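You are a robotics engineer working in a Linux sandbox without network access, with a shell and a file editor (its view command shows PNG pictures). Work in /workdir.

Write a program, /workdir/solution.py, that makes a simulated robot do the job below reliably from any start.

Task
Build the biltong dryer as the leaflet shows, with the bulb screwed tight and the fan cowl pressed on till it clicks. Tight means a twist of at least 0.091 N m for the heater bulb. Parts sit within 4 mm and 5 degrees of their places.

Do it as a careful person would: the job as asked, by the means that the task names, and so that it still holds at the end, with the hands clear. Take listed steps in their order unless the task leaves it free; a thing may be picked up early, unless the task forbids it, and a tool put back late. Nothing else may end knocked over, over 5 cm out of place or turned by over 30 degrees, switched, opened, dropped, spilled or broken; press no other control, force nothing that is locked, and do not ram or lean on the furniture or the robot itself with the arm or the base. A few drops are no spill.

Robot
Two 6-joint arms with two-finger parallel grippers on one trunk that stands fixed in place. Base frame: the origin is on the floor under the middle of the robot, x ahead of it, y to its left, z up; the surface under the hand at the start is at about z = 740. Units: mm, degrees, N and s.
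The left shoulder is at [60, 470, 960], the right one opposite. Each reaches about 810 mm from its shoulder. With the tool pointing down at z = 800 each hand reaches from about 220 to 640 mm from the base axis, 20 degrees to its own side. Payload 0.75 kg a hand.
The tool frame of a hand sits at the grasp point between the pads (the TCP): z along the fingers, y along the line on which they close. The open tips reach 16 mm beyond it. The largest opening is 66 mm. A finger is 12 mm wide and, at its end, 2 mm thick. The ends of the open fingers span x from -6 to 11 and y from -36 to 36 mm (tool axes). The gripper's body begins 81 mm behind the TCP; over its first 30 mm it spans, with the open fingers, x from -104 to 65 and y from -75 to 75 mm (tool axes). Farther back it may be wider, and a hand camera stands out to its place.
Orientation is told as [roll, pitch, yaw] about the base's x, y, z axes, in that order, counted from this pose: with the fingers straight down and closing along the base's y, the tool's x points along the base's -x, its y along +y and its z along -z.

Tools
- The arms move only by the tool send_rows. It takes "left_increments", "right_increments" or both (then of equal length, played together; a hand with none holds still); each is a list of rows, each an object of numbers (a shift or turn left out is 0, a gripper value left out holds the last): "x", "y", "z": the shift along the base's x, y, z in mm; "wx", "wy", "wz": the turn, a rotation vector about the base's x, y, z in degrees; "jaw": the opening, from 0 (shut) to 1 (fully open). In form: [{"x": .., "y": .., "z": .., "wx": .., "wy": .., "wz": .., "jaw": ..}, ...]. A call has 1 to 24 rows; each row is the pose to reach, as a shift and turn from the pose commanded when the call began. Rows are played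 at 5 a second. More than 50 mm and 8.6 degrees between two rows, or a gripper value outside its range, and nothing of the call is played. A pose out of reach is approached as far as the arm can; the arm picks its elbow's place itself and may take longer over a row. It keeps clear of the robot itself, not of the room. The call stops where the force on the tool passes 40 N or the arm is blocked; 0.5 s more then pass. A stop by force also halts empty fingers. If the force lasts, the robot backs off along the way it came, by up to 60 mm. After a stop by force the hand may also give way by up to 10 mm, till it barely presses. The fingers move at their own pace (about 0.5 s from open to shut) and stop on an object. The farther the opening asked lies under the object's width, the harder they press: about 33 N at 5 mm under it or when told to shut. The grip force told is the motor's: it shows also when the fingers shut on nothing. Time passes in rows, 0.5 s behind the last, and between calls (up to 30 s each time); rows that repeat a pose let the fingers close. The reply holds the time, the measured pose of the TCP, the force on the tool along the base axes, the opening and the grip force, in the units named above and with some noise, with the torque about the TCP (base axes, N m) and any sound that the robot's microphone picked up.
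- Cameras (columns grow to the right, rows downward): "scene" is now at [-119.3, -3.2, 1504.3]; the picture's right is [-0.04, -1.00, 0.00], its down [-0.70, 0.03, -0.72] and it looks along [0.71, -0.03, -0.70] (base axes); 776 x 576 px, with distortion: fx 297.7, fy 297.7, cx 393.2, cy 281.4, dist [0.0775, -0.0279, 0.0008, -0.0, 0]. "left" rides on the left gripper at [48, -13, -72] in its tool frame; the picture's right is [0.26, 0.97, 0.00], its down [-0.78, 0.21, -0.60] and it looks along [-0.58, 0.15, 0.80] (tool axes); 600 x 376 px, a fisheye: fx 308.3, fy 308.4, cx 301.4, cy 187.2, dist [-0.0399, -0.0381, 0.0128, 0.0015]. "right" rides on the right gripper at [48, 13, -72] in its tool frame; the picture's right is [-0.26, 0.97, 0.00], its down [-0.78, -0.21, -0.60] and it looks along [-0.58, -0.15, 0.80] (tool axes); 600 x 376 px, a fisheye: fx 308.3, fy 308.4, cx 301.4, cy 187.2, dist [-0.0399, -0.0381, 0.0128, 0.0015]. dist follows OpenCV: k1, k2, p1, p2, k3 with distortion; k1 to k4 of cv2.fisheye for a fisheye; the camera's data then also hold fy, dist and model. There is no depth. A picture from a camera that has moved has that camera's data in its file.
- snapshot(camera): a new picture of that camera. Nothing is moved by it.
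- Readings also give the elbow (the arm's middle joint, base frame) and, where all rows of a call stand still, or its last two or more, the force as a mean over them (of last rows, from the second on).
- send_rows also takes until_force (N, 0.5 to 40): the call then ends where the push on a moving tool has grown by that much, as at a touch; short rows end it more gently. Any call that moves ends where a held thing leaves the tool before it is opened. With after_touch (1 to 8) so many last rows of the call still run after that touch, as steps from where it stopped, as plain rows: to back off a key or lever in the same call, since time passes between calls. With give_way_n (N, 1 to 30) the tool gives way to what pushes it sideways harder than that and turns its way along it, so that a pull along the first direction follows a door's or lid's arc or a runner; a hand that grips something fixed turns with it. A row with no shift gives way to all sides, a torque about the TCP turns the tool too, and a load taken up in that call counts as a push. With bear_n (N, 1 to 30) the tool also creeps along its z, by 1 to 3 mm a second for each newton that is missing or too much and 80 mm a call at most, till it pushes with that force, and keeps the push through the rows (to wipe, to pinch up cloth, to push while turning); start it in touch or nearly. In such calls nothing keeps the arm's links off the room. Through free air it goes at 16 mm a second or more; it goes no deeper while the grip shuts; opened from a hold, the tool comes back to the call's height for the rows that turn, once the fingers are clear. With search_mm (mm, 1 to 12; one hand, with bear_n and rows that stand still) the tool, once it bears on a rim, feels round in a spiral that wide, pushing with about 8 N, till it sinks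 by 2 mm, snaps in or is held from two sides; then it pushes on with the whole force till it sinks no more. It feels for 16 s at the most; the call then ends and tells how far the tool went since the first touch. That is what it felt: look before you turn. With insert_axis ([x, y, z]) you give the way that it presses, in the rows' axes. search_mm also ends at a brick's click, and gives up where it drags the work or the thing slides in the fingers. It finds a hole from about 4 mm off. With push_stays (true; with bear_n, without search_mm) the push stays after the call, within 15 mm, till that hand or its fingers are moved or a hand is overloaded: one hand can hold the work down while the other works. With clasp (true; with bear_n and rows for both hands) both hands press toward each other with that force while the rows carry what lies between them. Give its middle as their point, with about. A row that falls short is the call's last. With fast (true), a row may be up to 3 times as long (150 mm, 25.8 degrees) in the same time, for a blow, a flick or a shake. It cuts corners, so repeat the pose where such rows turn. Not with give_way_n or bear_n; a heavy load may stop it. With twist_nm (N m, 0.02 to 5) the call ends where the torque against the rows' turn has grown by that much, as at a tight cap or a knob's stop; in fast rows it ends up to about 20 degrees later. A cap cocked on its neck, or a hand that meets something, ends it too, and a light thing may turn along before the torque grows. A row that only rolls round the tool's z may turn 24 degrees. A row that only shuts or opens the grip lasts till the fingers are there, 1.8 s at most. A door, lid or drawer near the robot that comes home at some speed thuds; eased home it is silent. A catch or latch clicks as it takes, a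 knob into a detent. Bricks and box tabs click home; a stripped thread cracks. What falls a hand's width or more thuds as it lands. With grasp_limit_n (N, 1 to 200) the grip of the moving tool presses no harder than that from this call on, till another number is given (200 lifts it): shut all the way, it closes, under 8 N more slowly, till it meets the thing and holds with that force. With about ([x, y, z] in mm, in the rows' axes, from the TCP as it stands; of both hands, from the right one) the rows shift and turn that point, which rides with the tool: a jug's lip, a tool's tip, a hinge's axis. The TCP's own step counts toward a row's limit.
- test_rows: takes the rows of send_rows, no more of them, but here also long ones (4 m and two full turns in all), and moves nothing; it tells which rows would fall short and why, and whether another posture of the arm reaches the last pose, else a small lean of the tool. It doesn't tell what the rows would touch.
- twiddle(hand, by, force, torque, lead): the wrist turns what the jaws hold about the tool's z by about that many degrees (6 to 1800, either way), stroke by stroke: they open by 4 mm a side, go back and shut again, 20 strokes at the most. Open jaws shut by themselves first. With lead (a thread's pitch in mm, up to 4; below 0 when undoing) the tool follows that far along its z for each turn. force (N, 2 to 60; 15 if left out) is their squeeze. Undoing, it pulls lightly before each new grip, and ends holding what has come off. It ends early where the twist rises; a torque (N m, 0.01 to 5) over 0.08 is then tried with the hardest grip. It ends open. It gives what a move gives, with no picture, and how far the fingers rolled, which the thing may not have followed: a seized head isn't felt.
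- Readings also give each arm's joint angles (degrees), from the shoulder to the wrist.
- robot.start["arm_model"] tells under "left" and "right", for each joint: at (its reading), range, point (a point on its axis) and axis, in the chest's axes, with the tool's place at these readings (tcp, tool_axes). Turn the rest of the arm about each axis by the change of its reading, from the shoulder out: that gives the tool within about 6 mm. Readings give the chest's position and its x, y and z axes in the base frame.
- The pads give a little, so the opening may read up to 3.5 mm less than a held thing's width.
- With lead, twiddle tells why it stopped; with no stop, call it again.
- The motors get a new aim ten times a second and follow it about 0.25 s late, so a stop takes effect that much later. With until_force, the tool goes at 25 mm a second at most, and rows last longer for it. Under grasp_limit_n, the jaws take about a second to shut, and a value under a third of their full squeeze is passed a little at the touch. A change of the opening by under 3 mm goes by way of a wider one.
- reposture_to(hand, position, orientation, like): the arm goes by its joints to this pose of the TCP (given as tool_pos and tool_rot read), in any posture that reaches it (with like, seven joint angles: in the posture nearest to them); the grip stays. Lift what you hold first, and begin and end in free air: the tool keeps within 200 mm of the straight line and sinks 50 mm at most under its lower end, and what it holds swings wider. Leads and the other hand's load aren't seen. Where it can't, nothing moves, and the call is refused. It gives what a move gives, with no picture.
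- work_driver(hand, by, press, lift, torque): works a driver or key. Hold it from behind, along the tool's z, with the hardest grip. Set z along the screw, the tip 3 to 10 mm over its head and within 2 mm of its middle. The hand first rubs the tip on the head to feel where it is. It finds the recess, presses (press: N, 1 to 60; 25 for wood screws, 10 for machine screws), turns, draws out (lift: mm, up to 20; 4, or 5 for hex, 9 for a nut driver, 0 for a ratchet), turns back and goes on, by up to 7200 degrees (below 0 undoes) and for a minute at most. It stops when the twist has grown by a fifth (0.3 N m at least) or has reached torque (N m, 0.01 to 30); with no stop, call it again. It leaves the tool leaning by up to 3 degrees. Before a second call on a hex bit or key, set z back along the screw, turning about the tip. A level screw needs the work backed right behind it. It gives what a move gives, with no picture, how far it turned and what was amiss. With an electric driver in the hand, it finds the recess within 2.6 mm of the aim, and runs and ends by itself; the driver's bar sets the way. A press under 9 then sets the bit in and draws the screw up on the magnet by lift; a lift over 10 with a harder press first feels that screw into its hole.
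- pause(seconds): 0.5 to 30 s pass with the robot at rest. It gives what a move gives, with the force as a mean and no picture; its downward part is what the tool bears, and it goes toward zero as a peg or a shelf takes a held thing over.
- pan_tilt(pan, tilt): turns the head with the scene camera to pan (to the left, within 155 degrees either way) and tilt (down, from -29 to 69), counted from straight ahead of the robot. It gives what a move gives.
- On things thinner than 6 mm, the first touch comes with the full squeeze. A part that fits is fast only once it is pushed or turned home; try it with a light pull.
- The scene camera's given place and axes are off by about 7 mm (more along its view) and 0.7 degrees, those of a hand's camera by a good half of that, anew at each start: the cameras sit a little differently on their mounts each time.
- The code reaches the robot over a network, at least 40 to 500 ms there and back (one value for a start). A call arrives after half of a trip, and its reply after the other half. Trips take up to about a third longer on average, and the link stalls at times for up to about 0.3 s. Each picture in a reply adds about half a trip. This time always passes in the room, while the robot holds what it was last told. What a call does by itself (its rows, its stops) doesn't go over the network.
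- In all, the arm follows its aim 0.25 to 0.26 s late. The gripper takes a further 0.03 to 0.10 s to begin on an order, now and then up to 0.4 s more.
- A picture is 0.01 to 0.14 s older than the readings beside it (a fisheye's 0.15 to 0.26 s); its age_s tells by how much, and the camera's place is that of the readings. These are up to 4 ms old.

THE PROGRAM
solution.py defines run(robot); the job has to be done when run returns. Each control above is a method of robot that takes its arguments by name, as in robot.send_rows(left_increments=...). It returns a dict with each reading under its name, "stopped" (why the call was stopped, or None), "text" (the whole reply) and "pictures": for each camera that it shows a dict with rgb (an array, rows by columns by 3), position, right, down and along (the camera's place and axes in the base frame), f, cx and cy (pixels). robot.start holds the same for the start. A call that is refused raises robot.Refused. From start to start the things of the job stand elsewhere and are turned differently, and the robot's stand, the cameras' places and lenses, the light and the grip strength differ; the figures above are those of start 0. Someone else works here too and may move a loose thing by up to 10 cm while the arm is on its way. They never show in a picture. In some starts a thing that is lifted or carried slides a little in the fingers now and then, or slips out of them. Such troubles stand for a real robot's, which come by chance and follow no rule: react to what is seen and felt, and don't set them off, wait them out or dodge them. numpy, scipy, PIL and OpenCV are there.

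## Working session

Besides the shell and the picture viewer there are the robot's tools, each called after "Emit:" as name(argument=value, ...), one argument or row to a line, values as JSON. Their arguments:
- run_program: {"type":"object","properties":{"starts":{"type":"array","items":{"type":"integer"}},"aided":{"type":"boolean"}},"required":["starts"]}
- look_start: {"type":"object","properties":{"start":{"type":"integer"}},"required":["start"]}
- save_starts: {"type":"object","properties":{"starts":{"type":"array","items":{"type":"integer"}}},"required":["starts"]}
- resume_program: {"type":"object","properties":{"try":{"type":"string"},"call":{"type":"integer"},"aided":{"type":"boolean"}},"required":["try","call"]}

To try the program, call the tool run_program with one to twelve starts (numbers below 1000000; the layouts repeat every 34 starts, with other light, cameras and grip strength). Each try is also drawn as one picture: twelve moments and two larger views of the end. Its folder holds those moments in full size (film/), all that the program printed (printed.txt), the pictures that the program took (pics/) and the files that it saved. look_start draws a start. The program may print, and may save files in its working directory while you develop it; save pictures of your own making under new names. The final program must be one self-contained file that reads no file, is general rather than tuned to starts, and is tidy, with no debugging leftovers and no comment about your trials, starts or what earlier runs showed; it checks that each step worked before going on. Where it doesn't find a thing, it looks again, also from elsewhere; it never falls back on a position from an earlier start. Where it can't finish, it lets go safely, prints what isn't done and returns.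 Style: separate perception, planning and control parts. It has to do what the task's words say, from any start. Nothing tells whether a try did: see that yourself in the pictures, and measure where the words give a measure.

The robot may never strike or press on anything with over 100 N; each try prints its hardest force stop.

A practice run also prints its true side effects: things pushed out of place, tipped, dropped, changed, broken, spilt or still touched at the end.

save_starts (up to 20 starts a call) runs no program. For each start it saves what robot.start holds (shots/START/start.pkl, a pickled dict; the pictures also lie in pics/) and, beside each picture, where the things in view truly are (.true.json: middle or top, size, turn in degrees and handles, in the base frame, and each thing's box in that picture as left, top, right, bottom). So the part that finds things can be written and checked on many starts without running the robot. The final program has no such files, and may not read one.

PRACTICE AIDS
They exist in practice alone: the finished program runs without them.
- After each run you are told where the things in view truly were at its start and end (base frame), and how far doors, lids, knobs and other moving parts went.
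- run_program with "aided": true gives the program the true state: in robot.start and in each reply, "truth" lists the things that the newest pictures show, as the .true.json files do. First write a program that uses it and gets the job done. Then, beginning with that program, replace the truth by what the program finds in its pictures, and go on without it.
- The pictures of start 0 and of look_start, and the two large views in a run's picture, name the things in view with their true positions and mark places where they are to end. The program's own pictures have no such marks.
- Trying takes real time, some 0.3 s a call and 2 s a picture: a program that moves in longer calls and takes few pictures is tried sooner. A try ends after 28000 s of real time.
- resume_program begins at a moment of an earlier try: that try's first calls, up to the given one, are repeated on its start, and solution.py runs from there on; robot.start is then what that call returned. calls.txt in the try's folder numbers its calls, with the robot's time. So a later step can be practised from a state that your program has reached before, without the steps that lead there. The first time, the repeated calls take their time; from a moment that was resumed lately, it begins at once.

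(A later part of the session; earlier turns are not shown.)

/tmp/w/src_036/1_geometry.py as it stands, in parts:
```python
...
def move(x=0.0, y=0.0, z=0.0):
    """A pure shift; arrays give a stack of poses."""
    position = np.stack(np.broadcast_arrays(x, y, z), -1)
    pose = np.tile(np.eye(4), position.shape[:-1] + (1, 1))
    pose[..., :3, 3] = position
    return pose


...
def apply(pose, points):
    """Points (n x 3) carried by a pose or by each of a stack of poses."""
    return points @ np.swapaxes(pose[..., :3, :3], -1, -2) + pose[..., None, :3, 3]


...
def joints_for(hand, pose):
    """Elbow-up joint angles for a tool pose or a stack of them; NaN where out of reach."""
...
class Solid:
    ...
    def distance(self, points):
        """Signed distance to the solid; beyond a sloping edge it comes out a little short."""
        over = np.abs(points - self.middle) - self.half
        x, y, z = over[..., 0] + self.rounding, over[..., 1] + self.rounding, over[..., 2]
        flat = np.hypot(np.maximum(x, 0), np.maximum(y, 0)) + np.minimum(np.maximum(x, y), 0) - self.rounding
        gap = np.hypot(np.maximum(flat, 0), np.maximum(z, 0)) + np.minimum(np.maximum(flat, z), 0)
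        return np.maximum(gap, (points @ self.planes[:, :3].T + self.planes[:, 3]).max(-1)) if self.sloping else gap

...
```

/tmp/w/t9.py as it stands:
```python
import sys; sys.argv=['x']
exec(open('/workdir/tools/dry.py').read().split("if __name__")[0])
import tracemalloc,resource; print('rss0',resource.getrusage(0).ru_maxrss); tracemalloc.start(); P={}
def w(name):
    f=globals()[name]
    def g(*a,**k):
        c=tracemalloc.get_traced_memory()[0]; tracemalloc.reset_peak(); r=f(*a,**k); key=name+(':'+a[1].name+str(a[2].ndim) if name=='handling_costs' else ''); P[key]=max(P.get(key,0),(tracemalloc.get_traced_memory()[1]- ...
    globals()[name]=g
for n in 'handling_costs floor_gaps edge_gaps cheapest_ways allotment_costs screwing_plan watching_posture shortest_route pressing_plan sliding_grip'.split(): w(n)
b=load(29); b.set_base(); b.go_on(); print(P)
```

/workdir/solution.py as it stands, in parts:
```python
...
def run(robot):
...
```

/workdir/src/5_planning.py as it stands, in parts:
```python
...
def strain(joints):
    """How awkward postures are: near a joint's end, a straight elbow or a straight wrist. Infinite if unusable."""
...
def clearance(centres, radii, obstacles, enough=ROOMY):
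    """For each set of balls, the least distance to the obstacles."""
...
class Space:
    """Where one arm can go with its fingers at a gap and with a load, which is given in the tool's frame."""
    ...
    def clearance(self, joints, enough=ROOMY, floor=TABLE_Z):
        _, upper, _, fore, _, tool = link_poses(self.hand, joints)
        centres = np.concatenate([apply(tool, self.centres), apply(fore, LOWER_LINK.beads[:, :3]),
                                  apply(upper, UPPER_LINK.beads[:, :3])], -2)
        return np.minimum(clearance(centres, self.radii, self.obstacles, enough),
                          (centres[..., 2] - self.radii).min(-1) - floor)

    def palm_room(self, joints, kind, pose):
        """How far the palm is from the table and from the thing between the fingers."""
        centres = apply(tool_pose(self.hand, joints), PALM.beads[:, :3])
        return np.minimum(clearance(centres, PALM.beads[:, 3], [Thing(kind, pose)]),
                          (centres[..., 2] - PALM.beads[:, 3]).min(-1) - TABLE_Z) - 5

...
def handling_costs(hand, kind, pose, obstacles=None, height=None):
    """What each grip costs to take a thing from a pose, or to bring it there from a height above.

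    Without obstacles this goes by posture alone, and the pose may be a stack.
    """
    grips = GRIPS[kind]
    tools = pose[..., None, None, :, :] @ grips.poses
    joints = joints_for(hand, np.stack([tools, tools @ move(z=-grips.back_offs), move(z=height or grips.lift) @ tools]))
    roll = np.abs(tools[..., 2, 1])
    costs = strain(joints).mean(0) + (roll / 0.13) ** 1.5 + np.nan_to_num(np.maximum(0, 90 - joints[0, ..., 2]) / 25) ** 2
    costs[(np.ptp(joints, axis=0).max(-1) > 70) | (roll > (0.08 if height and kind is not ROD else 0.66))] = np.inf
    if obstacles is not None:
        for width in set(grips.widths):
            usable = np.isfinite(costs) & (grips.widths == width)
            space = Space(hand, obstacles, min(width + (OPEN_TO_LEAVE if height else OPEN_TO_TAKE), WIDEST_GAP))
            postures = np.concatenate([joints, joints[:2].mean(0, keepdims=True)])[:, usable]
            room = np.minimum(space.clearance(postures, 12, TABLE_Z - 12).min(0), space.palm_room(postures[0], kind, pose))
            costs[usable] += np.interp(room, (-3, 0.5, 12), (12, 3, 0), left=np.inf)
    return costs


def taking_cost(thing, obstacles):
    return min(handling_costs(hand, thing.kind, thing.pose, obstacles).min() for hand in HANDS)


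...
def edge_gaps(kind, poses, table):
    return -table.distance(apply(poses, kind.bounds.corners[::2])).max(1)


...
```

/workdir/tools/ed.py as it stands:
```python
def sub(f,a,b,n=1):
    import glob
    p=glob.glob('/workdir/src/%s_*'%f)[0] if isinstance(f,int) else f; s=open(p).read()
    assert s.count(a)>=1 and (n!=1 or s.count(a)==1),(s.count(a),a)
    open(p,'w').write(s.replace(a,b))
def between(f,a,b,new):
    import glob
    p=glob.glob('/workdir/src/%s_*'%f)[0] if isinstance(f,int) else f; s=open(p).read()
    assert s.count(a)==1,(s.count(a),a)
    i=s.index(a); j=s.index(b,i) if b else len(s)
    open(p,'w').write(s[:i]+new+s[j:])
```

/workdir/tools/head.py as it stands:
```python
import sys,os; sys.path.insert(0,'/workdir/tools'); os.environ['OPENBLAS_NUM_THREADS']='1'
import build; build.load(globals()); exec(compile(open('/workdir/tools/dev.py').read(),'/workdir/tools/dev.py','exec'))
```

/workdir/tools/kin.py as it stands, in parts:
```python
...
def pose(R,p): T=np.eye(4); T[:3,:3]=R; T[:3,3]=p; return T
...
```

```bash
cd /tmp/w; python - <<'E'
exec(open('/workdir/tools/ed.py').read())
between(5,'''    grips = GRIPS[kind]
    tools = pose[..., None, None, :, :] @ grips.poses''','def taking_cost','''    if pose.ndim > 2 and len(pose) > 20:
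        return np.concatenate([handling_costs(hand, kind, half, None, height) for half in np.array_split(pose, 2)])
    grips = GRIPS[kind]
    tools = pose[..., None, None, :, :] @ grips.poses
    roll = np.abs(tools[..., 2, 1])
    usable = (roll < (0.08 if height and kind is not ROD else 0.66)) & (tools[..., 2, 2] < 0.2)
    tools, columns = tools[usable], np.nonzero(usable)[-1]
    joints = joints_for(hand, np.stack([tools, tools @ move(z=-grips.back_offs[columns]), move(z=height or grips.lift) @ tools]))
    costs = strain(joints).mean(0) + np.nan_to_num(np.maximum(0, 90 - joints[0, :, 2]) / 25) ** 2
    costs[np.ptp(joints, axis=0).max(-1) > 70] = np.inf
    for width in set(grips.widths) if obstacles is not None else ():
        space = Space(hand, obstacles, min(width + (OPEN_TO_LEAVE if height else OPEN_TO_TAKE), WIDEST_GAP))
        chosen = np.flatnonzero(np.isfinite(costs) & (grips.widths[columns] == width))
        for some in np.array_split(chosen, 1 + len(chosen) // 80):
            postures = np.concatenate([joints[:, some], joints[:2, some].mean(0, keepdims=True)])
            room = np.minimum(space.clearance(postures, 12, TABLE_Z - 12).min(0), space.palm_room(postures[0], kind, pose))
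            costs[some] += np.interp(room, (-3, 0.5, 12), (12, 3, 0), left=np.inf)
    all_costs = np.where(usable, (roll / 0.13) ** 1.5, np.inf)
    all_costs[usable] += costs
    return all_costs


''')
sub(5,"    return -table.distance(apply(poses, kind.bounds.corners[::2])).max(1)","    return -np.max([table.distance(apply(poses, corner[None])[:, 0]) for corner in kind.bounds.corners[::2]], 0)")
E
python t9.py; python - <<'E'
import subprocess,resource
subprocess.run(['python','/workdir/tools/dry.py','29']); print(resource.getrusage(resource.RUSAGE_CHILDREN).ru_maxrss)
E
```

```text
rss0 143952
{'floor_gaps': 61, 'edge_gaps': 46, 'cheapest_ways': 18, 'handling_costs:post2': 5, 'handling_costs:post3': 2, 'allotment_costs': 4, 'handling_costs:mesh panel2': 3, 'handling_costs:mesh panel3': 1, 'handling_costs:notched pane2': 5, 'handling_costs:notched pane3': 3, 'handling_costs:lid2': 3, 'handling_costs:lid3': 1, 'handling_costs:dish2': 5, 'handling_costs:dish3': 3, 'shortest_route': 8, 'handling_costs:rod2': 6, 'handling_costs:rod3': 50, 'handling_costs:base2': 4, 'sliding_grip': 5, 'handling_costs:bulb2': 5, 'watching_posture': 17, 'screwing_plan': 4, 'handling_costs:shield2': 4, 'handling_costs:cowl2': 4, 'handling_costs:fan2': 3, 'pressing_plan': 3}
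29 35s dish>0 rod>0 rod>7 @364,72,0 bulbR2 dishL4 dishR7 shieR1 postR4 postR2 postR2 postR1 meshL0 meshL2 paneL0 paneL1 rodL1 rodR1 rodR1 lidL1 fanR5 cowlL2
222308
```

```bash
cd /workdir; cat solution.py; cat tools/trace.py; cat tools/l2.sh tools/lg.sh; ls runs | tail -15
```

```text
exec(open('/workdir/tools/head.py').read()); exec(open('/workdir/tools/trace.py').read())
MINUTES=50
@guarded
def run(robot):
    shop=Workshop(Spy(robot)); shop.wake(); shop.survey(); checkpoint(shop,'survey')
    for t in shop.things: log('FOUND',desc(t))
    b=Builder(shop)
    if start_no() in (57,62,61,63):
        lid,=shop.all(LID); f=Builder(shop); f.base=Thing(BASE,lid.pose@inv(PLACES[LID][0])); f.dryer=[f.base,lid]
        f.go_on=lambda:(f.add_all(FAN),f.add_all(COWL),f.cowl_has_clicked or f.snap_on(*shop.all(COWL)))
        try: f.build()
        except Trouble: shop.clear_hands()
        log('TOPDONE'); 
        for t in f.dryer[2:]: shop.things.remove(t)
        only(BULB,DISH,SHIELD,POST,MESH,PANE,ROD)
    else: only(POST,MESH,PANE,ROD,LID,FAN,COWL)
    b.build(); shop.clear_hands(); log('DONE')
# development tracing: wraps the program's functions with logging, overlays and checkpoints
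import functools,glob
def shot(pics,outs,things,tag):
    ims=[draw(p,outs,things,2) for p in pics if p.fisheye][-2:]
    if ims: cv2.imwrite('o_%s_%s.jpg'%(''.join(c for c in pics[0].name if c.isdigit()).zfill(4),tag),np.hstack(ims))
_fit=fit; LAST={}
def fit(pictures,things,freedoms,scene,reaches):
    o=_fit(pictures,things,freedoms,scene,reaches); who=sys._getframe(1).f_code.co_name
    if who not in('spot','register','adjust','find_mount'):
        log('  %s'%who,' '.join('%s:%s'%(t.kind.name[:5],'/'.join('%.2f(%d)'%(agreement([x]),len(x.points)) for x in o if x.thing is t)) for t in things),*[str(f.used.round(1)+0).replace('0.','.').replace(' . ',' 0 ') if 0 else '('+' '.join('%.2g'%round(v,1) if abs(v)>=.05 else '0' for v in f.used)+')' for f in freedoms[:2]]); shot(pictures,o,[],who)
    return o
def wrapm(cls,name,before=None,after=None):
    f=getattr(cls,name)
    def g(self,*a,**k):
        if before: before(self,*a,**k)
        r=f(self,*a,**k)
        if after: after(self,r,*a,**k)
        return r
    setattr(cls,name,g)
def _t(self,m,thing=None): log('TROUBLE',m); Exception.__init__(self,m); self.thing=thing
Trouble.__init__=_t
def ck(b,tag): save(b,'ck%d.pkl'%b.shop.robot.n); log('CHECKPOINT',b.shop.robot.n,tag)
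wrapm(Arm,'settle',None,lambda s,r,goal,offset=np.eye(4),tolerance=None:log('  settled',difference(goal,s.tool@offset).round(1)))
wrapm(Workshop,'take',lambda s,t,g:log('TAKE',desc(t),g.hand,'tilt %d roll %d'%(lean(g.pose),np.degrees(np.arcsin((t.pose@g.pose)[2,1])))))
wrapm(Builder,'set_aside',lambda s,t,*a,**k:log('ASIDE',desc(t)))
wrapm(Workshop,'find_again',None,lambda s,r,g:log('REFOUND',desc(g[0])))
wrapm(Builder,'span',None,lambda s,r,*a:log('  SPAN',r.round(1)))
def _ad(s,p):
    g=min((s.base.pose@q for q in PLACES[p.kind]),key=lambda g:norm(g[:3,3]-p.pose[:3,3])); m=move(*p.kind.bounds.middle)
    log('CHECK',p.kind.name,to_twist(inv(g@m)@nearest_alike(p.kind,p.pose,g)@m).round(1))
wrapm(Builder,'adopt',_ad)
def _sg(s,r,arm,place): LAST['goal']=r[0]; LAST['part']=arm.load; log('  SIGHT',to_twist(inv(r[0])@arm.load.pose).round(1))
wrapm(Builder,'sight',None,_sg)
wrapm(Arm,'carry',None,lambda s,r,poses,*v:len(poses)>1 and LAST.get('part') is s.load and log('  CARRIED',to_twist(inv(LAST['goal'])@s.load.pose).round(1),'dq',(s.joints-joints_for(s.hand,poses[-1]@inv(s.hold))).round(1)))
wrapm(Builder,'insert',None,lambda s,r,arm,place:log('INSERTED',to_twist(inv(s.base.pose@place)@arm.load.pose).round(1)))
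wrapm(Builder,'add',None,lambda s,r,p,pl:ck(s,p.kind.name))
wrapm(Builder,'set_base',None,lambda s,r:ck(s,'base'))
wrapm(Builder,'tighten',None,lambda s,r,b:ck(s,'tight'))
def only(*kinds):
    f=Builder.add_all
    Builder.add_all=lambda s,k:k in kinds and f(s,k)
    if BULB not in kinds: Builder.tighten=lambda *a:None
    if COWL not in kinds: Builder.snap_on=lambda *a:None
def start_no(): return int(os.getcwd().split('start')[-1])
def resume(robot,path):
    o=restore(path,Spy(robot,int(path.split('ck')[-1][:-4]))); b=o if isinstance(o,Builder) else Builder(o)
    for a,t in itertools.permutations(b.shop.arms.values()): a.twin=t
    return b
def guarded(f):
    def run(robot):
        try: f(robot)
        except Exception as e: log(traceback.format_exc()); print('EXC',repr(e))
    return run
Arm.push=0.0; Arm.in_command=True; Arm.heard_click=False; Builder.base_is_set=True; Builder.bulb_is_tight=False
wrapm(Builder,'bulb_height',None,lambda s,r,*a:log('BULBZ %.1f'%r,desc(s.base)))
#!/bin/bash
# compact log
/workdir/tools/lg.sh $1 260 | grep -v -E '^ (refine|relate|put_down|CARRIED)|^FOUND|twist_nm|^BRING|^ASIDE|^BULBZ|^Traceback|^ [A-Za-z~^]*[a-z~^]' | sed -E 's/ yaw.*\] (left|right)/ \1/; s/\[ /[/g; s/ \]/]/g; s/CHECKPOINT/CK/; s/SIGHT/S/; s/INSERTED/IN/' | awk '/^(TAKE|TROUBLE|#)/{printf "\n"} {printf "%s ",$0} END{print ""}'
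#!/bin/bash
# lg.sh RUN [from-pattern]: the log without plain calls
grep -v -E '^#[0-9]+ (snapshot|pan_tilt)' /workdir/runs/$1/log.txt | grep -v -E '^#.* gap [0-9.-]+ *$' | grep -v '^  settled' | cut -c1-${2:-200} | sed 's/  */ /g'
035_start19
035_start20
035_start21
035_start22
035_start23
035_start24
036_start25
036_start26
036_start27
036_start28
036_start29
036_start30
036_start31
036_start32
036_start33
```

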